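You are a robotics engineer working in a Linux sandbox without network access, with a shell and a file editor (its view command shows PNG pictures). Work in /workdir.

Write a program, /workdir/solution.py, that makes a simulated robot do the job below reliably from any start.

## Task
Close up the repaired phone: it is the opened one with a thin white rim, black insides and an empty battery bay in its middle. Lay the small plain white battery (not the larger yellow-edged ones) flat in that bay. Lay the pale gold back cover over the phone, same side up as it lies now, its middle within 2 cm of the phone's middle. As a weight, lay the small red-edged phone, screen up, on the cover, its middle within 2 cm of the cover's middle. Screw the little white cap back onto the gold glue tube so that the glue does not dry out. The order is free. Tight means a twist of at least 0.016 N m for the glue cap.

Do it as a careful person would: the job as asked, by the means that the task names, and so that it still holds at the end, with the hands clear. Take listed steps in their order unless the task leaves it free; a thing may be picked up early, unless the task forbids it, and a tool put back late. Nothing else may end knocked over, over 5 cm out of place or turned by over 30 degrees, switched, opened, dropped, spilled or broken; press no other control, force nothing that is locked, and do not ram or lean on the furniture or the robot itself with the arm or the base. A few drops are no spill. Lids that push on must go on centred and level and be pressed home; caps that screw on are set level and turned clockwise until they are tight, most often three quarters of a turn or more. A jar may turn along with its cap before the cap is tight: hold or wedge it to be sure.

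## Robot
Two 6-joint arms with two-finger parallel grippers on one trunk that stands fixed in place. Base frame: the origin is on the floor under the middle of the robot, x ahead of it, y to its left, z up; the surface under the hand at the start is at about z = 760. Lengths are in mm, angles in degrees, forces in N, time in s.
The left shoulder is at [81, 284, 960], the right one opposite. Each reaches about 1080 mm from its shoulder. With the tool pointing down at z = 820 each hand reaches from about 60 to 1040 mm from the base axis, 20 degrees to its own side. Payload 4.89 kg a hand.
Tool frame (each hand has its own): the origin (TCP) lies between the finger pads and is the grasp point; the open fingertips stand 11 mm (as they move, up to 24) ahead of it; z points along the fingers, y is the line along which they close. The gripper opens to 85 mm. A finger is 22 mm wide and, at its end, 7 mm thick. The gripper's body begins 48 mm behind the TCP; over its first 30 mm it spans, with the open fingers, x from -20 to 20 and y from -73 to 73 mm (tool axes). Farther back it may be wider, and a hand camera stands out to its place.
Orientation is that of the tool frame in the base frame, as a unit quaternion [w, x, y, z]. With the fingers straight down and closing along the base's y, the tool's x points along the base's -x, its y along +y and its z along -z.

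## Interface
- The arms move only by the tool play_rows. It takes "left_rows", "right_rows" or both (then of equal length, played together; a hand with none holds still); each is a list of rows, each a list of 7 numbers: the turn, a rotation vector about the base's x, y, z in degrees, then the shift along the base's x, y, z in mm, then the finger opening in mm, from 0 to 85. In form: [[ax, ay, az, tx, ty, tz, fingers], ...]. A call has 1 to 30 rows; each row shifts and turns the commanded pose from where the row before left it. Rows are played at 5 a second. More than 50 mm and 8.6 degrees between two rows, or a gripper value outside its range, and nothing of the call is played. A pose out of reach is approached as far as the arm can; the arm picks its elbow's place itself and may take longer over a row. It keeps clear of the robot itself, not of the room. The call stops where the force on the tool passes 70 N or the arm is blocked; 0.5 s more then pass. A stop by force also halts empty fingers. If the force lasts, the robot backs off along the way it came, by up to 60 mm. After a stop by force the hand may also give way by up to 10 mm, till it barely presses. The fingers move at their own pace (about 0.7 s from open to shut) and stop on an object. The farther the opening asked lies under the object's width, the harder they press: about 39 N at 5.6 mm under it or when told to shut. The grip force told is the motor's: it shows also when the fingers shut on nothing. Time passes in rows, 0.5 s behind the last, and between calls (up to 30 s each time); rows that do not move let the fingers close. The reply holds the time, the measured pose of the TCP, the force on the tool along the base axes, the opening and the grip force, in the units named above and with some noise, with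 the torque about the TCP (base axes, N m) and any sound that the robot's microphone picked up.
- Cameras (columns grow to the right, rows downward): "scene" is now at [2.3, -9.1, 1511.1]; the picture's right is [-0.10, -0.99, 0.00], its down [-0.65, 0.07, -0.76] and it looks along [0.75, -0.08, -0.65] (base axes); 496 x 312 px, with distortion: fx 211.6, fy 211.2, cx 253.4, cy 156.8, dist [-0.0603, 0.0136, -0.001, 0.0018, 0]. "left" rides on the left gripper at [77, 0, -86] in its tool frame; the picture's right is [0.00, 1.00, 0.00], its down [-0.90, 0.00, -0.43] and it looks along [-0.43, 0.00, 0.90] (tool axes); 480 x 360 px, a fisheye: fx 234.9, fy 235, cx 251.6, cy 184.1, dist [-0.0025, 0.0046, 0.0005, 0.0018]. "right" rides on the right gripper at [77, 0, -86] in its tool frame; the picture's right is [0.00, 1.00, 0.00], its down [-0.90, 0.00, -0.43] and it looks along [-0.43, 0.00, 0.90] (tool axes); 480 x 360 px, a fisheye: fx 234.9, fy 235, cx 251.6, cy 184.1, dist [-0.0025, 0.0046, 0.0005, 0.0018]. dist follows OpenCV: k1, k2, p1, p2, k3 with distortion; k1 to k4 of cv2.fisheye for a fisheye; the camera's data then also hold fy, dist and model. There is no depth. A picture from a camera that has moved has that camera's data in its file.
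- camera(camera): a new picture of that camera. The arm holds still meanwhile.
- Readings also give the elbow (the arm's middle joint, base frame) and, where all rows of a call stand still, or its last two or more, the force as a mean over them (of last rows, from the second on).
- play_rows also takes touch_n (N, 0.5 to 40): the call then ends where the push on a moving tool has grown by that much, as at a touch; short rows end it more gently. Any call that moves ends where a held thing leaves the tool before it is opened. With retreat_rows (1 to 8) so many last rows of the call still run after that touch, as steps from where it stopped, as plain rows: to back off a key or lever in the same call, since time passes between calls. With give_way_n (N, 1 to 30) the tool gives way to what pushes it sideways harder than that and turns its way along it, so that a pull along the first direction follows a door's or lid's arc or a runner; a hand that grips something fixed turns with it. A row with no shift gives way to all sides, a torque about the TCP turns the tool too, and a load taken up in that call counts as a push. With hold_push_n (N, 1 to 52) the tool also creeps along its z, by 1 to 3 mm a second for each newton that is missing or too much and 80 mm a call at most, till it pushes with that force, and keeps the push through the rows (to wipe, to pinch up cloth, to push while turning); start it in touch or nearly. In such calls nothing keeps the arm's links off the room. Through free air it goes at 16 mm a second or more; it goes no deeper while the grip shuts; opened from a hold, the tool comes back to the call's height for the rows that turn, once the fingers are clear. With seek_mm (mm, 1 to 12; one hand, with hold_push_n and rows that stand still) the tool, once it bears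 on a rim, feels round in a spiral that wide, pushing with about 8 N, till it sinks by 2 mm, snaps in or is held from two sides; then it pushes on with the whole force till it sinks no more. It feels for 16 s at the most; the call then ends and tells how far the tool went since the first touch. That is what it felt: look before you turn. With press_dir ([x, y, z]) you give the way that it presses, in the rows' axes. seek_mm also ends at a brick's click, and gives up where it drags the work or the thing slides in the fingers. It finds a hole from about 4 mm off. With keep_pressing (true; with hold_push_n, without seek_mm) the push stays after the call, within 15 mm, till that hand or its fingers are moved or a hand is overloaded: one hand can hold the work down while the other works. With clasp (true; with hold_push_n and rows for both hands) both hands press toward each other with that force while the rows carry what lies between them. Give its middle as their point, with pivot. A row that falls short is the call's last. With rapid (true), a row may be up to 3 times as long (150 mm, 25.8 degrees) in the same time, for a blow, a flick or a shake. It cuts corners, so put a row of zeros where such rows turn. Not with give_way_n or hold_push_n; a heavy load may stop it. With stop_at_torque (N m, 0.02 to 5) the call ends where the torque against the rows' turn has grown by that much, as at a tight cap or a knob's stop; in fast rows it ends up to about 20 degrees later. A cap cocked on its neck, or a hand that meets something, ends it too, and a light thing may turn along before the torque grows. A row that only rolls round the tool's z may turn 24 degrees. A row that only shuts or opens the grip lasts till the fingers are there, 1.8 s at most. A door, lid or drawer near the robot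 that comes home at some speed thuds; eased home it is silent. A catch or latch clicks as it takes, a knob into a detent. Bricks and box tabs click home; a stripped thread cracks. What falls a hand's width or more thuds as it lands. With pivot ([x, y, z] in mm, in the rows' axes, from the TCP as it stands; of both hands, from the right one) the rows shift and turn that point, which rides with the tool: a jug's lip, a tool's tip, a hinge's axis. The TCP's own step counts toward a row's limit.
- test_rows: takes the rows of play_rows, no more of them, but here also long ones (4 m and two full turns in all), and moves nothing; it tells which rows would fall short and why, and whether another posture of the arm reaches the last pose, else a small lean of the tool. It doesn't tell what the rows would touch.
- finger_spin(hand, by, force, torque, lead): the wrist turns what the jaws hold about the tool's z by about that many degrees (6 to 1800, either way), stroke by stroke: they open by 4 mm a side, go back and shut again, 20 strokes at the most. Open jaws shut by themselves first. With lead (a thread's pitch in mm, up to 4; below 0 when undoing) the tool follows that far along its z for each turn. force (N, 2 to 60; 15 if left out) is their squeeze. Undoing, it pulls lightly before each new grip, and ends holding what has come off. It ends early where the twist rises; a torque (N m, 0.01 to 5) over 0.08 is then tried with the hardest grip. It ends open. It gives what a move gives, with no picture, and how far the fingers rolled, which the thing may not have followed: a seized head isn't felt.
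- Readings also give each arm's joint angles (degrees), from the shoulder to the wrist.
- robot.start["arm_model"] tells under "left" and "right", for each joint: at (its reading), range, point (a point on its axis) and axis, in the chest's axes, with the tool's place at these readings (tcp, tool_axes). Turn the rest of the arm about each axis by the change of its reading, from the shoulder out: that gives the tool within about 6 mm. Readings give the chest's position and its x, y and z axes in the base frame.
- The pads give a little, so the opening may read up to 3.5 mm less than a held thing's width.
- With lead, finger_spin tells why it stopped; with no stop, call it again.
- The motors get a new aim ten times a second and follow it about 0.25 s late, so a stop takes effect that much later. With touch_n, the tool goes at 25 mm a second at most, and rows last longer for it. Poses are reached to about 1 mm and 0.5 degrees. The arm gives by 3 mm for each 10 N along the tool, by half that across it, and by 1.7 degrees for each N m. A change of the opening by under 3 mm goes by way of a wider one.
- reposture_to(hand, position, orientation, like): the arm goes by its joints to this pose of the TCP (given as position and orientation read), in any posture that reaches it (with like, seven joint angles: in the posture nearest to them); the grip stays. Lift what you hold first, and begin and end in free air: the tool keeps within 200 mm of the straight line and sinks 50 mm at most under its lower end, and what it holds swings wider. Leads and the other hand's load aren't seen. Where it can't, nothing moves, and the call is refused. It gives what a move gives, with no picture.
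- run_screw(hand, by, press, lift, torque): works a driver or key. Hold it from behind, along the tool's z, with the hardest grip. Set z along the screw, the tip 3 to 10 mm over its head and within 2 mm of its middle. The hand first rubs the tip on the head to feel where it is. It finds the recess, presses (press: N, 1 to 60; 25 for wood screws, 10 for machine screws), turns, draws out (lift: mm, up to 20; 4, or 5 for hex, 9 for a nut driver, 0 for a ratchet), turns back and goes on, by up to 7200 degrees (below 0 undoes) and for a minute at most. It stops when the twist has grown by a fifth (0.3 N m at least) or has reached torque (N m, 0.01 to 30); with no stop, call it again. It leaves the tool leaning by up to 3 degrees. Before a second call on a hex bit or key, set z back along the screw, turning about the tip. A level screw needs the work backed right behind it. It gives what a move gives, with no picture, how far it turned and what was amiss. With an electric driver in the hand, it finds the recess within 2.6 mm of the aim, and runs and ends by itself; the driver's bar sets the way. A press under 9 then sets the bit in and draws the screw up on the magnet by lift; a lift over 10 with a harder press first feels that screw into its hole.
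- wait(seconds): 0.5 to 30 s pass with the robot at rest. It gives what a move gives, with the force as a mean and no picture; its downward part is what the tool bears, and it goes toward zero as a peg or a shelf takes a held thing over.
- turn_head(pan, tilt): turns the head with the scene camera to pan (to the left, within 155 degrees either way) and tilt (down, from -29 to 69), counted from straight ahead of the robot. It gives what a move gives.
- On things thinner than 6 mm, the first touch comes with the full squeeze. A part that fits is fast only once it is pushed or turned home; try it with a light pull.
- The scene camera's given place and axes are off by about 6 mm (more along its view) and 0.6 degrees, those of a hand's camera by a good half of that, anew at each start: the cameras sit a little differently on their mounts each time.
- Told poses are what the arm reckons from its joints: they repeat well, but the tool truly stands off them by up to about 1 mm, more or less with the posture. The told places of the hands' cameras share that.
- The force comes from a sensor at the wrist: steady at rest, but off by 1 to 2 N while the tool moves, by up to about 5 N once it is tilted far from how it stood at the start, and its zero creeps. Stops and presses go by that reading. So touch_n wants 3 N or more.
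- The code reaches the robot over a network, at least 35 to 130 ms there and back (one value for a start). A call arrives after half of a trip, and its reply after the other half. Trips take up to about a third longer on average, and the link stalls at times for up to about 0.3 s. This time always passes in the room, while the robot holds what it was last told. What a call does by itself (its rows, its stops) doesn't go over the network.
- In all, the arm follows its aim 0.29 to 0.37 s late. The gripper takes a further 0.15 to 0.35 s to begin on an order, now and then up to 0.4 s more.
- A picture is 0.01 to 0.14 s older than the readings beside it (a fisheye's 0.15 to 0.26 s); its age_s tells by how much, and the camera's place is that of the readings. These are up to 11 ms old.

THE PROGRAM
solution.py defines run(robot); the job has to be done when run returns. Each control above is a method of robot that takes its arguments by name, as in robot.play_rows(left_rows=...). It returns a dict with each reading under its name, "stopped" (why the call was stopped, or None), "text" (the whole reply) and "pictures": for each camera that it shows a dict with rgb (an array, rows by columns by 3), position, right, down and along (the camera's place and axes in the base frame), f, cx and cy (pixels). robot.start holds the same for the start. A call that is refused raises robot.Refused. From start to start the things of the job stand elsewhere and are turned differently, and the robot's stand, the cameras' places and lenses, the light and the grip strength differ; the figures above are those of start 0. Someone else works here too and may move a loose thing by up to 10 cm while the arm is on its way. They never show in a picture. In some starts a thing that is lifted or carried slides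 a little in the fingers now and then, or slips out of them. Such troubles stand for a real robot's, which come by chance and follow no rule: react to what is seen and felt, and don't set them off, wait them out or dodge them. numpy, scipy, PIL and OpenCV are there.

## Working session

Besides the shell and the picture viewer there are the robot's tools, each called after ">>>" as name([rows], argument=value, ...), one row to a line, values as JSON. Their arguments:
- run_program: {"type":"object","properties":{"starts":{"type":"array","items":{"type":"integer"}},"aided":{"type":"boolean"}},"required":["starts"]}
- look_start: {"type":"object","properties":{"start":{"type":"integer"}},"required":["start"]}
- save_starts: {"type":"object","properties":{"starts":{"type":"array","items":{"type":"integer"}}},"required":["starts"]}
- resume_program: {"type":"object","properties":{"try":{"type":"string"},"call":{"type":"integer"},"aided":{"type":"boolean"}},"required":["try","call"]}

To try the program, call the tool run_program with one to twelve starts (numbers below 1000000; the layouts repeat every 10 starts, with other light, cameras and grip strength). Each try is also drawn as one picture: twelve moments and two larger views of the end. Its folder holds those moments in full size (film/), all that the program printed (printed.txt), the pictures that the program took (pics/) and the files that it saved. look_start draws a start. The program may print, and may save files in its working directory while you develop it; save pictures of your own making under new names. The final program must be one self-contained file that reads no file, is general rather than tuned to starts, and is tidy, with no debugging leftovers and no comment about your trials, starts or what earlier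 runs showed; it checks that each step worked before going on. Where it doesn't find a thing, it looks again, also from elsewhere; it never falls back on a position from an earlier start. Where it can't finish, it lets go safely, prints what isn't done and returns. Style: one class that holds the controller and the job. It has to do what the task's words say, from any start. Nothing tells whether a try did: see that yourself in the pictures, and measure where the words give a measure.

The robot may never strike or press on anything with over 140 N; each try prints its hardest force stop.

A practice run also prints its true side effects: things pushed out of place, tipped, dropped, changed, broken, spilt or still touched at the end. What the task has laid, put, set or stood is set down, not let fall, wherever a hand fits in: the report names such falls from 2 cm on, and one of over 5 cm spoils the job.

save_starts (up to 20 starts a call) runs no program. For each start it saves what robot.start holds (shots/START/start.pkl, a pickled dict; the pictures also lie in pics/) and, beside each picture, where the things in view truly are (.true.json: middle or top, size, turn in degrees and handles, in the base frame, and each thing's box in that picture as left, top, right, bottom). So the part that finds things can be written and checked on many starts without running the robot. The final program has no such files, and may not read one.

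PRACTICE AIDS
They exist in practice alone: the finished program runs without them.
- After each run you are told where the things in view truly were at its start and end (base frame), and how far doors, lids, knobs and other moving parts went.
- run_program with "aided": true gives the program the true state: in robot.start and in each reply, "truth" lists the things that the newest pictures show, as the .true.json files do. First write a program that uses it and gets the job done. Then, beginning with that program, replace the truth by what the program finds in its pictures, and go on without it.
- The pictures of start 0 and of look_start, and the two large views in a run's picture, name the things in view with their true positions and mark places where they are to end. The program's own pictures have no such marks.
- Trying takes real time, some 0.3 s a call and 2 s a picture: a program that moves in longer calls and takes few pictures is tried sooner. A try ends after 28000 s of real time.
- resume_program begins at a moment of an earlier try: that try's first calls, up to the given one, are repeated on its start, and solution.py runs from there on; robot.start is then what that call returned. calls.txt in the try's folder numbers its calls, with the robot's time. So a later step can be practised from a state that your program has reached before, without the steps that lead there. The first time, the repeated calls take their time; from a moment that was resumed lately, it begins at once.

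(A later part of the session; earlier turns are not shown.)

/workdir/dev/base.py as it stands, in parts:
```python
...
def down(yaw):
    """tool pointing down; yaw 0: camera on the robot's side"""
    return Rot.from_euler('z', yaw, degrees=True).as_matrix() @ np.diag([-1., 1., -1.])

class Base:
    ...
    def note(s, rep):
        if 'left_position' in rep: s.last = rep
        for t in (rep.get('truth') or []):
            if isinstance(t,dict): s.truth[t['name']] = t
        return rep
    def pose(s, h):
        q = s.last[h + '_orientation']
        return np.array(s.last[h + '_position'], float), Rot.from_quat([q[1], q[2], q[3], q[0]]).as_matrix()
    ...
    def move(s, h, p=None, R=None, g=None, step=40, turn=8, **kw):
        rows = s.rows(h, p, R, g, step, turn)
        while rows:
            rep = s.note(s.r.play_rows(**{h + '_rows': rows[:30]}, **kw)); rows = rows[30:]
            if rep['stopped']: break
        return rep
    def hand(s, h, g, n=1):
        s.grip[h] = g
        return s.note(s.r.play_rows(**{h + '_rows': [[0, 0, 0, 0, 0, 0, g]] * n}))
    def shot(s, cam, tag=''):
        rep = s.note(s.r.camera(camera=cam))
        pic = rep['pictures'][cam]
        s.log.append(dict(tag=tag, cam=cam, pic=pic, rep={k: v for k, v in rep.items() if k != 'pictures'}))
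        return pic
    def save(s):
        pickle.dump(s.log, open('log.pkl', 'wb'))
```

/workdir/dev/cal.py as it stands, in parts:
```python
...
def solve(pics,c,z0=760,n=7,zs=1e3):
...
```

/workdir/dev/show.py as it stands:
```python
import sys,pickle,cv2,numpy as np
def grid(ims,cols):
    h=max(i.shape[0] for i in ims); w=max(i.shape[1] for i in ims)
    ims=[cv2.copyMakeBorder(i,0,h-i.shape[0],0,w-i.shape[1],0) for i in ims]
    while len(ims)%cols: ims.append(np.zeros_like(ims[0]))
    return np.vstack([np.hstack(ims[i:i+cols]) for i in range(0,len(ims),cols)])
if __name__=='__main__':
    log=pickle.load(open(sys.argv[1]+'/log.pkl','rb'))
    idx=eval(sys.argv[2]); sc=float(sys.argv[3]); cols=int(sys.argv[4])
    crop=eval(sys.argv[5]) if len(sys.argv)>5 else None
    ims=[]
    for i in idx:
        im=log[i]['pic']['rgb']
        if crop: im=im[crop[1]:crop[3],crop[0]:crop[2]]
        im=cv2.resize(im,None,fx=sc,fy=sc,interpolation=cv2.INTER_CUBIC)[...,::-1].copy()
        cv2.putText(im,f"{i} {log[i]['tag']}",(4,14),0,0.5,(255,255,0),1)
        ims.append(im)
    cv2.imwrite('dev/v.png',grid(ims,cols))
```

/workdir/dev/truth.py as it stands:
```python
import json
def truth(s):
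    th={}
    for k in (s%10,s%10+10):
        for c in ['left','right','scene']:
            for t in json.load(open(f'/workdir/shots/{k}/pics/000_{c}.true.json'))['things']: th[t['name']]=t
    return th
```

```bash
cd /workdir
cat dev/base.py > solution.py; cat >> solution.py <<'E'

def run(robot):
    b = Base(robot); T = b.truth; b.grip={'left':7,'right':17}; h='left'
    def c(n): return np.array(T[n].get('centre', T[n].get('top')), float)
    def info():
        b.shot('right'); return f"cap {T['glue cap']['centre']} {T['glue cap']['tilt']} tube {T['glue tube']['centre']} {T['glue tube']['tilt']}"
    R=down(-100); p0=np.array([562.9,-122.3,930.])
    b.move(h,p0+[0,0,15],R); b.move(h,p0,R); b.hand(h,7,2); print(b.pose(h)[0],info())
    cam=R@np.array([77,0,-86.])
    for i,(dz,lean) in enumerate(((95,0),(115,0),(115,25))):
        p=np.array([562,-124,880+dz])-cam+R@np.array([lean,0,0]); 
        b.move(h,[*b.pose(h)[0][:2],950],R); b.move(h,[p[0],p[1],950],R); b.move(h,p,R); b.hand(h,7); b.shot(h,'top'); b.shot('right','side')
    b.move(h,[*b.pose(h)[0][:2],950],R); b.move(h,p0+[0,0,15],R)
    for d in ((0,0),(1,0),(2,0),(3,0),(-2,0),(0,2),(0,-3)):
        p=p0+[d[0],d[1],0]; b.move(h,p,R); b.hand(h,7,2)
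        b.move(h,p-[0,0,25],R,step=1.5,touch_n=3); z1=b.pose(h)[0]; f=b.last['left_force']
        rep=b.note(robot.play_rows(left_rows=[[0,0,0,0,0,0,7]]*6,hold_push_n=4,give_way_n=1)); print(d,z1,f,'push',b.pose(h)[0],rep['left_force'],rep['stopped'],info())
        b.move(h,b.pose(h)[0]*[1,1,0]+[0,0,930],R,step=5)
    b.save()
E
```

```text
(no output)
```

>>> resume_program(try="006_start0", call=29, aided=true)

```text
start 0: the program ran to its end; ended at 118 s after 66 calls; force stops 0; side effects: glue tube was pushed out of place; glue tube is still touched; glue tube/cap is still touched; picture: runs/011_start0/film.png
truly, at the start (base frame, mm): spare battery middle [585.0, 361.0, 762.0], turned 72.0 degrees; battery bay top [855.0, 226.0, 776.0], turned -90.0 degrees; back cover middle [721.0, 244.0, 763.0], turned -90.0 degrees; opened phone middle [874.0, 227.0, 776.0], turned -90.0 degrees; phone middle [545.0, -22.0, 765.0], turned -90.0 degrees; glue tube middle [719.0, -3.0, 769.0], turned -45.0 degrees; glue cap middle [720.0, -130.0, 771.0], turned -90.0 degrees; screwdriver middle [849.0, 325.0, 775.0], turned -155.0 degrees; speaker module middle [811.0, 227.0, 778.0], turned -90.0 degrees; board cover middle [918.0, 227.0, 778.0], turned -90.0 degrees; backless phone middle [978.0, 401.0, 783.0], turned -87.0 degrees; long phone frame middle [977.0, 399.0, 775.0], turned -85.0 degrees; nylon spudger middle [979.0, 356.0, 774.0], turned -87.0 degrees; screw dish middle [715.0, -475.0, 767.0], turned -90.0 degrees; pry stick middle [989.0, 332.0, 773.0], turned -94.0 degrees; pry lever middle [993.0, 318.0, 774.0], turned -97.0 degrees
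truly, at the end (base frame, mm): spare battery middle [585.0, 361.0, 762.0], turned 72.0 degrees; battery bay top [855.0, 226.0, 776.0], turned -90.0 degrees; back cover middle [721.0, 244.0, 763.0], turned -90.0 degrees; opened phone middle [874.0, 227.0, 776.0], turned -90.0 degrees; phone middle [545.0, -22.0, 765.0], turned -90.0 degrees; glue tube middle [563.0, -124.0, 844.0], turned 70.0 degrees; glue cap middle [562.0, -127.0, 907.0], turned 171.0 degrees; star bit middle [912.0, -142.0, 776.0], turned -93.0 degrees; star bit middle [913.0, -119.0, 776.0], turned -93.0 degrees; flat bit middle [913.0, -127.0, 776.0], turned -93.0 degrees; cross bit middle [914.0, -134.0, 776.0], turned -93.0 degrees; cross bit middle [915.0, -112.0, 776.0], turned -93.0 degrees; flat bit middle [914.0, -104.0, 776.0], turned -93.0 degrees; star bit middle [918.0, -66.0, 776.0], turned -93.0 degrees; cross bit middle [918.0, -59.0, 776.0], turned -93.0 degrees; opening strip middle [880.0, 69.0, 772.0], turned -85.0 degrees
truly, parts that move: wallet flap turns from 178 (shut) to 0 (open) degrees: 0 at the start, 0 to 0 on the way, 0 at the end
[ 563.  -122.3  930. ] cap [563.0, -123.0, 910.0] 3 tube [562.0, -124.0, 848.0] 0
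(0, 0) [ 563.5 -122.9  911.4] [0.1, 0.2, 1.0] push [ 563.6 -122.9  910.9] [-0.3, 0.4, 3.4] None cap [563.0, -124.0, 890.0] 0 tube [563.0, -124.0, 847.0] 1
(1, 0) [ 563.7 -122.5  911.6] [0.1, -0.2, 0.7] push [ 563.7 -122.7  910.8] [-0.6, 0.6, 3.9] None cap [563.0, -123.0, 890.0] 1 tube [563.0, -124.0, 847.0] 1
(2, 0) [ 564.5 -122.2  911.1] [0.0, -0.1, 0.7] push [ 564.7 -122.3  910.6] [-0.9, 0.6, 4.1] None cap [565.0, -123.0, 890.0] 2 tube [563.0, -124.0, 846.0] 2
(3, 0) [ 565.7 -122.7  910.3] [0.0, 0.4, 0.9] push [ 565.6 -122.9  909.5] [-0.3, 0.6, 4.8] None cap [565.0, -124.0, 889.0] 2 tube [563.0, -124.0, 845.0] 3
(-2, 0) [ 561.1 -122.2  923.7] [0.0, 0.1, 1.3] push [ 561.1 -122.3  922.7] [-0.2, 0.3, 3.7] None cap [561.0, -123.0, 902.0] 2 tube [563.0, -124.0, 845.0] 2
(0, 2) [ 562.4 -120.8  909.4] [0.2, -0.1, 0.5] push [ 562.6 -120.6  908.7] [-0.4, -0.4, 4.1] None cap [562.0, -122.0, 887.0] 2 tube [563.0, -123.0, 844.0] 3
(0, -3) [ 562.5 -125.5  922.3] [0.0, 0.4, 1.3] push [ 562.6 -125.6  921.3] [-0.1, 0.1, 4.3] None cap [562.0, -127.0, 900.0] 2 tube [563.0, -124.0, 843.0] 3
```

```bash
cd /workdir
python3 dev/show.py runs/011_start0 "[1,3,5,0,7,11]" 3.4 3 "(182,30,322,230)"
```

```text
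(no output)
```

View /workdir/dev/v.png

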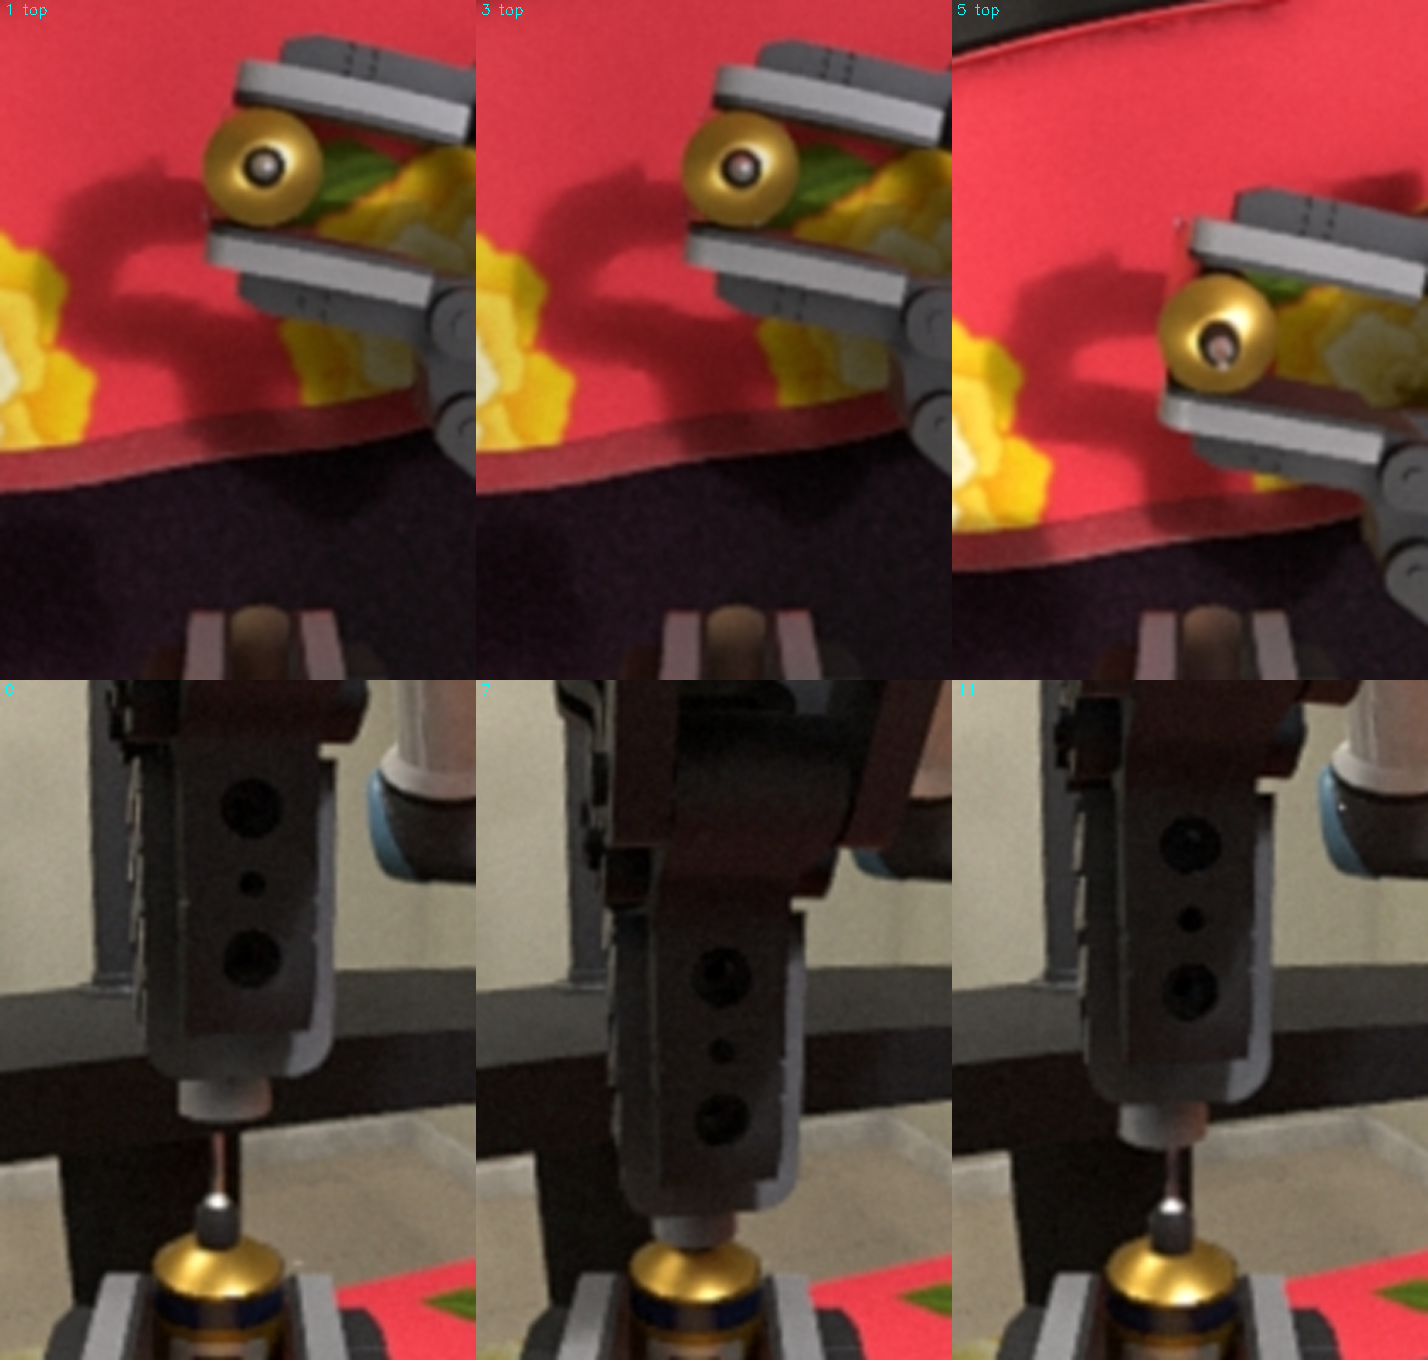

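```bash
cd /workdir
mkdir -p src; cat > src/p1.py <<'E'
"""Close up the repaired phone and screw the cap back onto the glue tube.

Lengths are in mm and angles in degrees. A pose is a 4 x 4 matrix in the base frame. A thing's own
frame has its origin under its middle, x along its length and z up as it normally lies.
"""
from collections import namedtuple

import cv2
import numpy as np
from scipy.optimize import least_squares
from scipy.spatial.transform import Rotation

UP = np.array([0.0, 0.0, 1.0])
CAMERA_AT = np.array([77.0, 0.0, -86.0])  # a hand camera in its tool frame


# ---------------------------------------------------------------------------------------- poses

def pose(at=(0, 0, 0), yaw=0.0, pitch=0.0, roll=0.0):
    out = np.eye(4)
    out[:3, :3] = Rotation.from_euler('ZYX', [yaw, pitch, roll], degrees=True).as_matrix()
    out[:3, 3] = at
    return out


def downward(at, yaw=0.0, pitch=0.0):
    """A tool pose with the fingers down. At yaw 0 the camera is on the robot's side."""
    return pose(at, yaw, 180.0 + pitch)


def shifted(frame, by):
    return pose(by) @ frame


def apply(frame, points):
    return np.asarray(points, float) @ frame[:3, :3].T + frame[:3, 3]


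def relative(frame, other):
    return np.linalg.inv(frame) @ other


def heading(vector):
    return float(np.degrees(np.arctan2(vector[1], vector[0])))


def wrap(angle):
    return (angle + 180.0) % 360.0 - 180.0


def angle_between(a, b):
    return float(np.degrees(np.arccos(np.clip(np.dot(a, b), -1.0, 1.0))))


def tilt(frame):
    return angle_between(frame[:3, 2], UP)


def apart(a, b):
    """Level distance between the origins of two poses."""
    return float(np.linalg.norm(a[:2, 3] - b[:2, 3]))


def levelled(frame):
    return pose(frame[:3, 3], heading(frame[:3, 0]))


def unit(vectors):
    return vectors / (np.linalg.norm(vectors, axis=-1, keepdims=True) + 1e-9)


def fingertip(opening):
    """How far the fingertips stand ahead of the TCP: they swing on links of 57 mm."""
    return np.sqrt(57.0 ** 2 - (opening / 2 - 6.0) ** 2) - 33.0


# --------------------------------------------------------------------- what the things look like

# Colour classes as ranges of lightness, red less green, and green less blue (see colour_map).
COLOURS = {
    'white': ((125, 999), (-8, 11), (-12, 6)),
    'beige': ((85, 999), (0, 22), (5, 25)),
    'pale': ((85, 999), (-4, 22), (-4, 25)),
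    'dark': ((0, 100), (-12, 24), (-16, 20)),
    'grey': ((0, 999), (-10, 22), (-14, 18)),
    'gold': ((45, 999), (3, 70), (22, 115)),
    'blue': ((20, 150), (-14, 22), (-60, -7)),
    'reddish': ((20, 999), (24, 999), (-60, 110)),
}

# How red, green and blue change across an edge, outward. ANY stands for an unknown background.
ANY = (0.0, 0.0, 0.0)
LIGHTER, DARKER = (0.58, 0.58, 0.58), (-0.58, -0.58, -0.58)
YELLOWER, BLUER = (0.5, 0.3, -0.8), (-0.5, -0.3, 0.8)
REDDER = (0.82, -0.41, -0.41)

# An edge point shows while the cosine between its `facing` and the way to the camera is in range.
FACING, AVERTED, GRAZING, ALWAYS = (0.0, 2.0), (-2.0, 0.0), (-0.1, 0.1), (-2.0, 2.0)

Thing = namedtuple('Thing', 'name size zones edges')


def zone(colour, z, *boxes):
    """Sample points of one colour, in boxes (x0, x1, y0, y1) at height z."""
    def spread(low, high):
        return np.linspace(low, high, int(min(5, 1 + (high - low) // 3)))
    return colour, np.array([(x, y, z) for x0, x1, y0, y1 in boxes
                             for x in spread(x0, x1) for y in spread(y0, y1)], float)


def frame_boxes(x, y):
    return (-x, x, y, y), (-x, x, -y, -y), (x, x, -y, y), (-x, -x, -y, y)


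def edge_rows(points, tangent, outward, facing, shown, change):
    """Edge points, one row each: place, tangent, outward, facing, range shown, colour change."""
    parts = (points, tangent, outward, facing, shown, change)
    return np.hstack([np.broadcast_to(p, (len(points), np.shape(p)[-1])) for p in parts])


def line(a, b, z, change, shown=ALWAYS):
    """A level edge from a to b; outward is to the right of that way."""
    a, b = np.array([*a, z], float), np.array([*b, z], float)
    count = max(3, int(np.linalg.norm(b - a) / 2.5))
    along = unit(b - a)
    outward = np.cross(along, UP)
    points = a + np.outer((np.arange(count) + 0.5) / count, b - a)
    return edge_rows(points, along, outward, outward, shown, change)


def box(x0, x1, y0, y1, z, change, shown=ALWAYS, corner=1.0):
    c = corner
    return np.vstack([line((x0 + c, y0), (x1 - c, y0), z, change, shown),
                      line((x1, y0 + c), (x1, y1 - c), z, change, shown),
                      line((x1 - c, y1), (x0 + c, y1), z, change, shown),
                      line((x0, y1 - c), (x0, y0 + c), z, change, shown)])


def spokes(axis, count):
    first = unit(np.cross(axis, (0.0, 1.0, 0.0)))
    turn = np.arange(count)[:, None] * 2 * np.pi / count
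    return np.cos(turn) * first + np.sin(turn) * np.cross(axis, first)


def ring(centre, radius, change, axis=UP, shown=ALWAYS, count=24):
    """A round edge; outward is away from its middle."""
    out = spokes(axis, count)
    return edge_rows(centre + radius * out, np.cross(axis, out), out, out, shown, change)


def band(centre, radius, change, axis):
    """The border of a band round a cylinder; outward is along the axis."""
    out = spokes(axis, 32)
    return edge_rows(centre + radius * out, np.cross(axis, out), axis, out, (0.45, 2.0), change)


def flanks(a, b, radius_a, radius_b, change):
    """The outline of a cone between two points of its axis."""
    a, b = np.array(a, float), np.array(b, float)
    out = spokes(unit(b - a), 32)
    ends = a + radius_a * out, b + radius_b * out
    along = unit(ends[1] - ends[0])
    facing = unit(out - along * np.sum(out * along, axis=1, keepdims=True))
    shares = np.linspace(0, 1, max(3, int(np.linalg.norm(b - a) / 2)))
    return np.vstack([edge_rows(ends[0] + s * (ends[1] - ends[0]), along, out, facing, GRAZING, change)
                      for s in shares])


AHEAD = np.array([1.0, 0.0, 0.0])

BATTERY = Thing('battery', (64, 58, 4), [
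    zone('white', 4, (-27, 22, -24, 24)),
    zone('gold', 4, (29.5, 29.5, -14, 25)),
    zone('white', 4, (-28, -28, -25, 25), (-28, 22, -25, -25), (-28, 22, 25, 25)),
    zone('edge', 4, *frame_boxes(32, 29)),
], np.vstack([
    box(-32, 32, -29, 29, 4, ANY, AVERTED), box(-32, 32, -29, 29, 0, ANY, FACING),
    line((27.4, -26), (27.4, 26), 4, YELLOWER),
]))

COVER = Thing('back cover', (140, 73, 6), [
    zone('pale', 1, (-30, 16, -26, 26)),
    zone('dark', 1, (-55.5, -55.5, -16, 16)),
    zone('beige', 1, (24, 50, -27, 27), (-47, -39, -27, 27), (62, 62, -8, 27)),
    zone('edge', 6, *frame_boxes(70, 36.5)),
], np.vstack([
    box(-70, 70, -36.5, 36.5, 6, ANY, AVERTED, 9), box(-70, 70, -36.5, 36.5, 3, ANY, FACING, 9),
    box(-59, -52, -21, 21, 1, LIGHTER),
    ring((58.5, -19.5, 1), 4, ANY, count=12),
]))

RED_PHONE = Thing('red phone', (114, 62, 10), [
    zone('grey', 10, (-48, 48, -23, 23)),
    zone('dark', 10, *frame_boxes(50, 24.5)),
    zone('reddish', 10, *frame_boxes(57, 31)),
    zone('edge', 10, *frame_boxes(55, 29)),
], box(-55, 55, -29, 29, 10, REDDER))

OPENED_PHONE = Thing('opened phone', (148, 75, 7), [
    zone('grey', 7, (-48, 12, 0, 18)),
    zone('dark', 7, (19, 31, -28, 28), (36, 56, -26, -13), (36, 48, 13, 28)),
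    zone('beige', 7, (42, 48, -2, 4)),
    zone('dark', 7, (-68, -57, -25, 2)),
    zone('edge', 7, *frame_boxes(72, 35.5)),
], np.vstack([
    line((18, -35.3), (64, -35.3), 7, LIGHTER), line((64, 35.3), (18, 35.3), 7, LIGHTER),
    line((-66, -35.3), (-54, -35.3), 7, LIGHTER), line((-54, 35.3), (-66, 35.3), 7, LIGHTER),
    line((72, -27), (72, 27), 7, LIGHTER), line((-52.5, -33), (-52.5, 33), 7, LIGHTER),
    box(-68, -57, 7.5, 22.5, 7, DARKER), ring((45, 0.7, 7), 8, DARKER, count=12),
]))

TUBE = Thing('glue tube', (90, 24, 18), [
    zone('pale', 16, (-16, 12, -3, 3)),
    zone('blue', 5, (-33, -33, -8, 8)),
    zone('gold', 12, (-26, -26, -8, 8), (-20, 14, -9.5, -9.5), (-20, 14, 9.5, 9.5)),
    zone('white', 2, (-40.5, -40.5, -9, 9)),
    zone('blue', 17, (23, 23, -4, 4)),
], np.vstack([
    line((-44, 12), (-44, -12), 2, DARKER), line((-37, -11), (-37, 11), 3, DARKER),
    line((-43, -13), (-38, -13), 2, DARKER), line((-38, 13), (-43, 13), 2, DARKER),
    line((-29, -9), (-29, 9), 8, YELLOWER),
    band((20, 0, 9), 9.2, BLUER, AHEAD), band((26, 0, 9), 9.2, YELLOWER, AHEAD),
    flanks((5, 0, 9), (26, 0, 9), 10.3, 9.3, ANY), flanks((31, 0, 9), (35, 0, 9), 3, 3, LIGHTER),
]))

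CAP = Thing('glue cap', (12, 12, 21), [
    zone('white', 21, (-1.5, 1.5, -1.5, 1.5)),
    zone('vivid', 21, *frame_boxes(21, 21)),
    zone('edge', 21, *frame_boxes(4.5, 4.5)),
], np.vstack([
    ring((0, 0, 21), 4.7, DARKER), ring((0, 0, 0), 6, ANY, shown=FACING),
    flanks((0, 0, 1), (0, 0, 19), 5.9, 4.8, ANY),
]))


# ------------------------------------------------------------------------------------- pictures

# rgb and colour: the picture; eye: the camera's true pose; lens: focal lengths, centre, distortion;
# tool: the pose of the hand that carries the camera.
View = namedtuple('View', 'rgb colour eye lens tool opening')


def colour_map(rgb):
    total = rgb.sum(axis=2) + 30.0
    return np.dstack([rgb.mean(axis=2), 300 * (rgb[..., 0] - rgb[..., 1]) / total,
                      300 * (rgb[..., 1] - rgb[..., 2]) / total])


def make_view(picture, tool, opening):
    eye = np.eye(4)
    axes = np.array([picture['right'], picture['down'], picture['along']], float).T
    eye[:3, :3] = Rotation.from_matrix(axes).as_matrix()
    eye[:3, 3] = picture['position']
    lens = (np.array([picture['f'], picture['fy']]), np.array([picture['cx'], picture['cy']]),
            np.r_[np.asarray(picture['dist'], float)[3::-1], 1.0])
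    rgb = cv2.GaussianBlur(np.asarray(picture['rgb'], np.float32), (0, 0), 0.6)
    return View(rgb, colour_map(rgb), eye, lens, tool, opening)


def nudge(six):
    """The pose for a shift and a rotation vector."""
    out = np.eye(4)
    out[:3, :3] = Rotation.from_rotvec(six[3:6], degrees=True).as_matrix()
    out[:3, 3] = six[:3]
    return out


def project(view, points):
    focal, centre, bend = view.lens
    q = (points - view.eye[:3, 3]) @ view.eye[:3, :3]
    off = np.hypot(q[..., 0], q[..., 1]) + 1e-9
    angle = np.arctan2(off, q[..., 2])
    return q[..., :2] * (angle * np.polyval(bend, angle ** 2) / off)[..., None] * focal + centre


def on_level(view, pixels, z):
    """Where the rays through these pixels meet the height z."""
    focal, centre, bend = view.lens
    flat = (pixels - centre) / focal
    angle = bent = np.linalg.norm(flat, axis=-1, keepdims=True)
    for _ in range(5):
        angle = bent / np.polyval(bend, angle ** 2)
    rays = np.concatenate([unit(flat) * np.sin(angle), np.cos(angle)], axis=-1) @ view.eye[:3, :3].T
    return view.eye[:3, 3] + rays * ((z - view.eye[2, 3]) / rays[..., 2:])


def sample(image, pixels):
    grid = np.asarray(pixels, np.float32)
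    grid = grid if grid.ndim == 3 else grid[None]
    out = cv2.remap(image, grid[..., 0], grid[..., 1], cv2.INTER_LINEAR, borderMode=cv2.BORDER_REPLICATE)
    return out if np.ndim(pixels) == 3 else out[0]


def in_sight(view, points, covers=()):
    """Which points are in the picture and hidden neither by the hand nor by (thing, pose) covers."""
    pixels = project(view, points)
    rows, columns = view.rgb.shape[:2]
    seen = ((pixels > 3) & (pixels < (columns - 4, rows - 4))).all(axis=-1)
    seen &= np.linalg.norm(pixels - view.lens[1], axis=-1) < 0.99 * view.lens[0][0]

    def crossings(frame, axis, value):
        back = np.linalg.inv(frame)
        eye, local = apply(back, view.eye[:3, 3]), apply(back, points)
        share = (value - eye[axis]) / (local[..., axis] - eye[axis] + 1e-9)
        return eye + share[..., None] * (local - eye), (share > 0) & (share < 1)

    for x in (11.0, -11.0):
        hit, before = crossings(view.tool, 0, x)
        finger = (hit[..., 2] < fingertip(view.opening) + 1) & (np.abs(hit[..., 1]) > view.opening / 2 + 0.5)
        seen &= ~(before & (finger | (hit[..., 2] < -48)))
    for thing, frame in covers:
        for z in (0.0, thing.size[2]):
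            hit, before = crossings(frame, 2, z)
            seen &= ~(before & (np.abs(hit[..., :2]) < np.array(thing.size[:2]) / 2 + 2).all(axis=-1))
    return seen


def plan_grid(centre, z, reach, step):
    """A square of points at height z; rows run along the base's x and columns along its y."""
    span = np.arange(-reach, reach + step / 2, step)
    x, y = np.meshgrid(centre[0] + span, centre[1] + span, indexing='ij')
    return np.dstack([x, y, np.full_like(x, z)])


def likeness(colour, name):
    """How well pixels of a colour map fit a colour class, from 0 to 1."""
    if name == 'vivid':
        return 1.0 - likeness(colour, 'grey')
    low, high = np.array(COLOURS[name], np.float32).T
    beyond = np.maximum(0, np.maximum(low - colour, colour - high)) / np.float32((25, 5, 4))
    return np.exp(-0.5 * np.sum(beyond ** 2, axis=-1))


def edge_map(rgb):
    """Edge strength from 0 to 1 in a plan of 2 mm to the pixel."""
    slope = np.hypot(cv2.Sobel(rgb, -1, 1, 0), cv2.Sobel(rgb, -1, 0, 1)).max(axis=2) / 8
    return np.clip(cv2.dilate(slope, np.ones((2, 2))) / (0.12 * (rgb.max(axis=2) + 40)), 0, 1)


def search(view, thing, level, centre, reach, count=4):
    """The poses, flat on `level`, at which the thing's colour zones fit best, with their scores."""
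    step = 2.0
    margin = int(max(np.abs(points[:, :2]).max() for _, points in thing.zones) * 1.3 / step) + 4
    grid = plan_grid(centre, level + thing.zones[0][1][0, 2], reach + margin * step, step)
    pixels, seen = project(view, grid), in_sight(view, grid)
    colour = sample(view.colour, pixels)
    maps = {name: np.where(seen, edge_map(sample(view.rgb, pixels)) if name == 'edge'
                           else likeness(colour, name), 0.3).astype(np.float32)
            for name, _ in thing.zones}
    stride = 1 if thing is CAP else 2
    seeds = np.zeros_like(seen)
    seeds[margin:-margin:stride, margin:-margin:stride] = True
    seeds = np.flatnonzero(seeds & (cv2.blur(maps[thing.zones[0][0]], (3, 3)) > 0.35))
    found = [np.zeros((0, 3))]
    for yaw in np.arange(0, 360, 360 if thing is CAP else 6):
        places, score = seeds, np.ones(len(seeds))
        for name, points in thing.zones:
            cells = np.rint(apply(pose(yaw=yaw), points)[:, :2] / step).astype(int)
            share = maps[name].ravel()[places[:, None] + cells @ (len(grid), 1)].mean(axis=1)
            places, score = places[share > 0.15], (score * share)[share > 0.15]
        found.append(np.column_stack([score ** (1 / len(thing.zones)), places, np.full(len(score), yaw)]))
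    found, best = np.vstack(found), []
    spots = grid.reshape(-1, 3)[found[:, 1].astype(int)]
    while len(best) < count and len(found) and found[:, 0].max() > 0.35:
        i = found[:, 0].argmax()
        best.append((found[i, 0], pose((*spots[i, :2], level), found[i, 2])))
        far = np.linalg.norm(spots - spots[i], axis=1) > max(15, thing.size[1] / 3)
        found, spots = found[far], spots[far]
    return best


def zone_score(view, thing, frame, covers=()):
    """How well the colours at a pose are the thing's, from 0 to 1."""
    shares = []
    for name, points in thing.zones:
        points = apply(frame, points)
        seen = in_sight(view, points, covers)
        if name != 'edge' and seen.any():
            shares.append(likeness(sample(view.colour, project(view, points[seen])), name).mean())
    return float(np.prod(shares) ** (1 / len(shares))) if shares else 0.0


def find_edges(view, edges, frame, covers, reach):
    """Look across each visible model edge for the real one, up to `reach` mm away.

    Gives the model points, their normals and targets in the picture, and the edges' strengths.
    """
    points = apply(frame, edges[:, 0:3])
    tangent, outward, facing = (edges[:, i:i + 3] @ frame[:3, :3].T for i in (3, 6, 9))
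    cosine = np.sum(unit(view.eye[:3, 3] - points) * facing, axis=1)
    keep = (cosine >= edges[:, 12]) & (cosine < edges[:, 13]) & in_sight(view, points, covers)
    if not keep.any():
        return np.zeros((0, 3)), np.zeros((0, 2)), np.zeros((0, 2)), np.zeros(0)
    points, tangent, outward, change = points[keep], tangent[keep], outward[keep], edges[keep, 14:17]
    pixels = project(view, points)
    along = unit(project(view, points + 0.1 * tangent) - pixels)
    normal = along[:, ::-1] * (1, -1)
    normal *= np.sign(np.sum(normal * (project(view, points + 0.1 * outward) - pixels), axis=1))[:, None]
    width = max(1.5, reach * view.lens[0][0] / np.linalg.norm(points - view.eye[:3, 3], axis=1).mean())
    steps = np.arange(-np.ceil(2 * width) - 3, np.ceil(2 * width) + 4) / 2
    across = pixels[:, None] + steps[None, :, None] * normal[:, None]
    profile = sum(sample(view.rgb, across + k * along[:, None]) for k in (-1, 0, 1)) / 3
    slope, steps = profile[:, 4:] - profile[:, :-4], steps[2:-2]
    slope /= profile.max(axis=(1, 2))[:, None, None] + 40
    response = np.where(change.any(axis=1)[:, None], np.einsum('nsc,nc->ns', slope, change),
                        np.linalg.norm(slope, axis=2))
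    before, middle, after = response[:, :-2], response[:, 1:-1], response[:, 2:]
    peaks = np.where((middle >= before) & (middle > after), np.maximum(middle, 0), 0)
    i, k = np.arange(len(points)), (peaks * np.exp(-(steps[1:-1] / width) ** 2)).argmax(axis=1)
    bend = np.minimum(before[i, k] + after[i, k] - 2 * middle[i, k], -1e-6)
    offset = steps[1:-1][k] + np.clip(0.25 * (before[i, k] - after[i, k]) / bend, -0.25, 0.25)
    return edges[keep, 0:3], normal, pixels + offset[:, None] * normal, peaks[i, k]


def fit(views, thing, guess, slack, covers=(), reach=6.0):
    """Fit a thing's edges to pictures. Gives its pose and the share of its edges that were met.

    `slack` tells how far the guess may be off: three shifts and three turns, in the thing's axes.
    """
    slack, six = np.asarray(slack, float), np.zeros(6)

    def misses(values):
        frame = guess @ nudge(values)
        return np.concatenate([np.sum((project(view, apply(frame, points)) - target) * normal, axis=1)
                               for view, (points, normal, target, _) in zip(views, matches)])

    for within in (reach, reach, 0.6 * reach, 0.4 * reach, 1.2, 1.0):
        matches = [find_edges(view, thing.edges, guess @ nudge(six), covers, within) for view in views]
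        strength = np.concatenate([match[3] for match in matches])
        if len(strength) < 12:
            return guess, 0.0
        for _ in range(3):
            miss = misses(six)
            slopes = np.column_stack([(misses(six + 0.01 * axis) - miss) / 0.01 for axis in np.eye(6)])
            weight = np.clip(strength / 0.1, 0, 1) / (1 + (miss / (0.5 * within)) ** 2)
            normal_matrix = slopes.T @ (weight[:, None] * slopes) + np.diag(4 / slack ** 2)
            six = six - np.linalg.solve(normal_matrix, slopes.T @ (weight * miss) + 4 * six / slack ** 2)
    return guess @ nudge(six), float(np.mean((np.abs(misses(six)) < 0.9) & (strength > 0.03)))


def cloth_matches(views, centre, level, within):
    """Pixels that show the same spot of the patterned cloth: rows of view, view, pixel, pixel."""
    grid, half, rows = plan_grid(centre, level, 220, 1.0), 12, []
    plans = [np.ascontiguousarray(sample(view.colour, project(view, grid))[..., 1:]) for view in views]
    wide = half + within
    free = [cv2.erode(in_sight(view, grid).astype(np.uint8), np.ones((2 * wide + 5,) * 2), borderValue=0)
            for view in views]
    for i, plan in enumerate(plans[:-1]):
        vivid = cv2.blur(np.abs(plan).sum(axis=2), (2 * half + 1,) * 2) > 70
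        corners = cv2.goodFeaturesToTrack(plan[..., 0].copy(), 150, 0.02, 12, mask=free[i] & vivid, blockSize=11)
        for c, r in [] if corners is None else corners[:, 0].astype(int):
            patch = plan[r - half:r + half + 1, c - half:c + half + 1]
            for j in (j for j in range(i + 1, len(views)) if free[j][r, c]):
                window = plans[j][r - wide:r + wide + 1, c - wide:c + wide + 1]
                score = cv2.matchTemplate(window, patch, cv2.TM_CCOEFF_NORMED)
                a, b = np.unravel_index(score.argmax(), score.shape)
                if score[a, b] < 0.93 or min(a, b) == 0 or max(a, b) == 2 * within:
                    continue
                s = score[a - 1:a + 2, b - 1:b + 2].astype(float)
                mixed = (s[2, 2] + s[0, 0] - s[0, 2] - s[2, 0]) / 4
                bend = [[s[2, 1] + s[0, 1] - 2 * s[1, 1], mixed], [mixed, s[1, 2] + s[1, 0] - 2 * s[1, 1]]]
                fine = np.linalg.pinv(bend) @ [(s[2, 1] - s[0, 1]) / 2, (s[1, 2] - s[1, 0]) / 2]
                moved = grid[r, c] + (a - within - fine[0], b - within - fine[1], 0)
                rows.append((i, j, *project(views[i], grid[r, c]), *project(views[j], moved)))
    return np.array(rows).reshape(-1, 6)


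def calibrate(views, centre, level):
    """How a hand camera truly sits on its mount, and the table's height, from views of the cloth.

    Gives the correction to the told camera pose, the height, and how many matches agree with them.
    """
    def corrected(values):
        return [view._replace(eye=view.eye @ nudge(values)) for view in views]

    def misses(values):
        spots = np.zeros((2, len(rows), 3))
        for i, view in enumerate(corrected(values)):
            for end in (0, 1):
                mine = rows[:, end] == i
                spots[end, mine] = on_level(view, rows[mine, 2 + 2 * end:4 + 2 * end], level + values[6])
        return np.r_[(spots[0] - spots[1])[:, :2].ravel(), values / (20, 20, 20, 2, 2, 2, 10)]

    seven = np.zeros(7)
    for within in (16, 4):
        rows = cloth_matches(corrected(seven), centre, level + seven[6], within)
        seven = least_squares(misses, seven, loss='soft_l1').x
        seven = least_squares(misses, seven, loss='cauchy', f_scale=0.4).x
    agreed = int(np.sum(np.abs(misses(seven)[:-7]).reshape(-1, 2).max(axis=1, initial=0) < 0.6))
    return nudge(seven), level + seven[6], agreed
E
cat > dev/off.py <<'E'
import sys,pickle,time; sys.path[:0]=['/workdir/dev','/workdir/src']
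from p1 import *
from truth import truth
from show import grid
np.set_printoptions(precision=2,suppress=True,linewidth=200)
MOUNT=np.eye(4); MOUNT[:3,:3]=np.array([[0,1,0],unit(np.array([-.903,0,-.43])),unit(np.array([-.43,0,.903]))]).T; MOUNT[:3,3]=CAMERA_AT
def view_of(pic,fix=np.eye(4),opening=85):
    v=make_view(pic,None,opening); return v._replace(tool=v.eye@np.linalg.inv(MOUNT),eye=v.eye@fix)
NAMES={'spare battery':BATTERY,'back cover':COVER,'phone':RED_PHONE,'opened phone':OPENED_PHONE,'glue tube':TUBE,'glue cap':CAP}
def true_pose(t,dz=0):
    p=pose([*t['centre'][:2],t['foot_top_z'][0]+dz],t['yaw']+90)
    return p@pose([-2.4,0,0]) if t['name']=='spare battery' else p
def err(a,b):
    r=relative(a,b); return np.r_[r[:3,3],Rotation.from_matrix(r[:3,:3]).as_rotvec(degrees=True)]
def overlay(v,thing,frame,sc=4,half=None,covers=()):
    pts,n,tg,st=find_edges(v,thing.edges,frame,covers,1.0); px=project(v,apply(frame,pts))
    lo=np.maximum(px.min(0)-12,0).astype(int); hi=(px.max(0)+12).astype(int)
    im=cv2.resize(v.rgb[lo[1]:hi[1],lo[0]:hi[0]],None,fx=sc,fy=sc,interpolation=cv2.INTER_CUBIC).clip(0,255).astype(np.uint8)[...,::-1].copy()
    for p,t,s in zip(px,tg,st):
        a=tuple(((p-lo+.5)*sc).astype(int)); b=tuple(((t-lo+.5)*sc).astype(int))
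        cv2.circle(im,a,1,(0,255,0) if s>0.03 else (255,0,255),-1)
        if s>0.03: cv2.line(im,a,b,(255,255,0),1)
    return im
def load004():
    try: return pickle.load(open('/workdir/dev/c004.pkl','rb'))
    except FileNotFoundError: pass
    out={}
    for s in range(10):
        log=pickle.load(open(f'/workdir/runs/004_start{s}/log.pkl','rb'))
        for h,y in (('right',-80),('left',220)):
            t=time.time(); out[s,h]=calibrate([view_of(l['pic']) for l in log if l['cam']==h and l['tag']=='cal'],(620,y),760); print(s,h,err(np.eye(4),out[s,h][0]),out[s,h][1:],round(time.time()-t,1))
    pickle.dump(out,open('/workdir/dev/c004.pkl','wb')); return out
E
cat > dev/t1.py <<'E'
from off import *
C=load004(); TAG={'battery':'spare battery','cover':'back cover','opened':'opened phone','phone':'phone','tube':'glue tube','cap':'glue cap'}
res={n:[] for n in NAMES}; ims=[]
for s in range(10):
    log=pickle.load(open(f'runs/004_start{s}/log.pkl','rb')); T=truth(s)
    for l in log:
        if l['tag'] not in TAG: continue
        n=TAG[l['tag']]; th=NAMES[n]; fix,z,_=C[s,l['cam']]; v=view_of(l['pic'],fix); tp=true_pose(T[n],z-760)
        t=time.time(); c=search(v,th,tp[2,3],tp[:2,3],120); t1=time.time()-t
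        if not c: print('none',s,n); continue
        f,q=fit([v],th,c[0][1],(8,8,.3,.3,.3,8)); e=err(tp,f)
        if th in (RED_PHONE,): e=min((e,err(tp,f@pose(yaw=180))),key=lambda e:abs(e[5]))
        res[n].append([*e,c[0][0],c[1][0] if len(c)>1 else 0,q,zone_score(v,th,f),t1,time.time()-t-t1])
        if s==4: ims.append(overlay(v,th,f))
for n,r in res.items():
    r=np.array(r); print(n,len(r)); print('  mean',r.mean(0)); print('  min ',r.min(0)); print('  max ',r.max(0))
cv2.imwrite('dev/v.png',grid(ims,4))
E
python3 dev/t1.py 2>&1 | tail -46
```

```text
1 right [-0.24 -1.29  1.36 -0.19  0.03 -0.19] (np.float64(759.9493812538213), 479) 1.1
1 left [ 0.15  0.89 -4.64 -0.25  0.36 -0.05] (np.float64(758.5207076735568), 604) 1.1
2 right [ 0.45  0.47 -2.06 -0.23  0.01 -0.14] (np.float64(759.778812757097), 462) 1.0
2 left [  1.68  -1.63 -11.54  -0.04   0.06  -0.08] (np.float64(759.0654241685986), 271) 0.9
3 right [-2.2  -3.97  7.04  0.18 -0.09  0.04] (np.float64(759.798198953231), 492) 1.0
3 left [ 0.66 -4.07 -2.96  0.28  0.24 -0.24] (np.float64(759.4271715395423), 690) 1.1
4 right [-1.92  1.1   1.11  0.24  0.29 -0.16] (np.float64(759.7420903290823), 441) 1.0
4 left [-3.04  1.29  4.74  0.19  0.16  0.25] (np.float64(759.0857749893377), 540) 1.0
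5 right [-0.33 -0.09 -1.91  0.09  0.06 -0.54] (np.float64(759.3604142988868), 542) 1.0
5 left [ 0.77  2.47  5.73  0.    0.03 -0.35] (np.float64(759.0689399108531), 665) 1.2
6 right [-1.25  2.68  7.55 -0.12 -0.35 -0.31] (np.float64(759.9357290621024), 374) 0.9
6 left [-0.91  1.08 -0.62 -0.02  0.33 -0.04] (np.float64(759.02576201631), 483) 0.9
7 right [ 4.95  3.17  0.61 -0.17 -0.01 -0.28] (np.float64(759.3238079011278), 350) 0.9
7 left [-3.25  0.13 -4.02 -0.2   0.23  0.12] (np.float64(758.9334182972841), 506) 1.0
8 right [ 1.25 -2.1   0.88 -0.14  0.08  0.24] (np.float64(759.0829868014795), 403) 1.0
8 left [-0.08  2.83  2.16 -0.3   0.21 -0.19] (np.float64(758.7309969500676), 630) 1.0
9 right [-2.06 -1.94 -3.64  0.08  0.57 -0.21] (np.float64(759.660461461124), 443) 1.0
9 left [ 0.54  0.98  4.93 -0.06  0.18  0.1 ] (np.float64(758.6487200185436), 521) 1.1
none 1 glue tube
none 2 glue tube
none 3 glue tube
none 6 glue tube
spare battery 10
  mean [  0.3   -0.67  -0.05   0.02  -0.   -18.04   0.99   0.76   0.79   0.9    0.02   0.01]
  min  [  -0.77   -1.85   -0.12   -0.03   -0.05 -179.9     0.93    0.6     0.62    0.01    0.02    0.01]
  max  [1.18 0.07 0.04 0.04 0.03 0.54 1.   0.83 0.86 1.   0.02 0.01]
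back cover 10
  mean [-0.01  0.08  0.05 -0.   -0.03  0.17  0.98  0.75  0.87  0.98  0.03  0.01]
  min  [-1.29 -0.7  -0.13 -0.01 -0.16 -0.21  0.88  0.69  0.74  0.82  0.03  0.01]
  max  [1.5  1.14 0.2  0.01 0.11 0.43 1.   0.83 0.95 1.   0.04 0.01]
phone 10
  mean [ 0.49  0.16 -0.06  0.    0.01  0.15  0.95  0.73  0.99  0.94  0.03  0.01]
  min  [-0.45 -0.58 -0.2  -0.01 -0.08 -0.17  0.87  0.69  0.91  0.84  0.02  0.01]
  max  [1.98 0.91 0.18 0.01 0.08 0.49 0.99 0.8  1.   0.99 0.04 0.01]
opened phone 10
  mean [ 0.    0.59 -0.01  0.01 -0.01  0.19  0.99  0.9   0.89  1.    0.06  0.01]
  min  [-0.87 -0.19 -0.13 -0.   -0.1  -0.19  0.98  0.81  0.76  1.    0.06  0.01]
  max  [1.37 1.72 0.1  0.01 0.11 0.61 0.99 0.94 0.94 1.   0.06 0.01]
glue tube 26
  mean [-0.03  1.15  0.02 -0.    0.01 -1.51  0.72  0.15  0.46  0.69  0.02  0.01]
  min  [ -11.06   -2.58   -0.03   -0.01   -0.04 -168.54    0.41    0.      0.13    0.      0.02    0.01]
  max  [ 11.07   6.98   0.08   0.01   0.05 158.28   0.93   0.42   0.64   0.96   0.02   0.01]
glue cap 10
  mean [-0.72 10.99 -0.   -0.    0.    0.12  0.99  0.96  0.8   0.98  0.01  0.01]
  min  [-12.64  -0.44  -0.01  -0.01  -0.    -0.25   0.94   0.93   0.47   0.84   0.01   0.01]
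  max  [  1.7  107.92  -0.     0.01   0.01   0.62   1.     0.98   0.9    1.     0.01   0.01]
```

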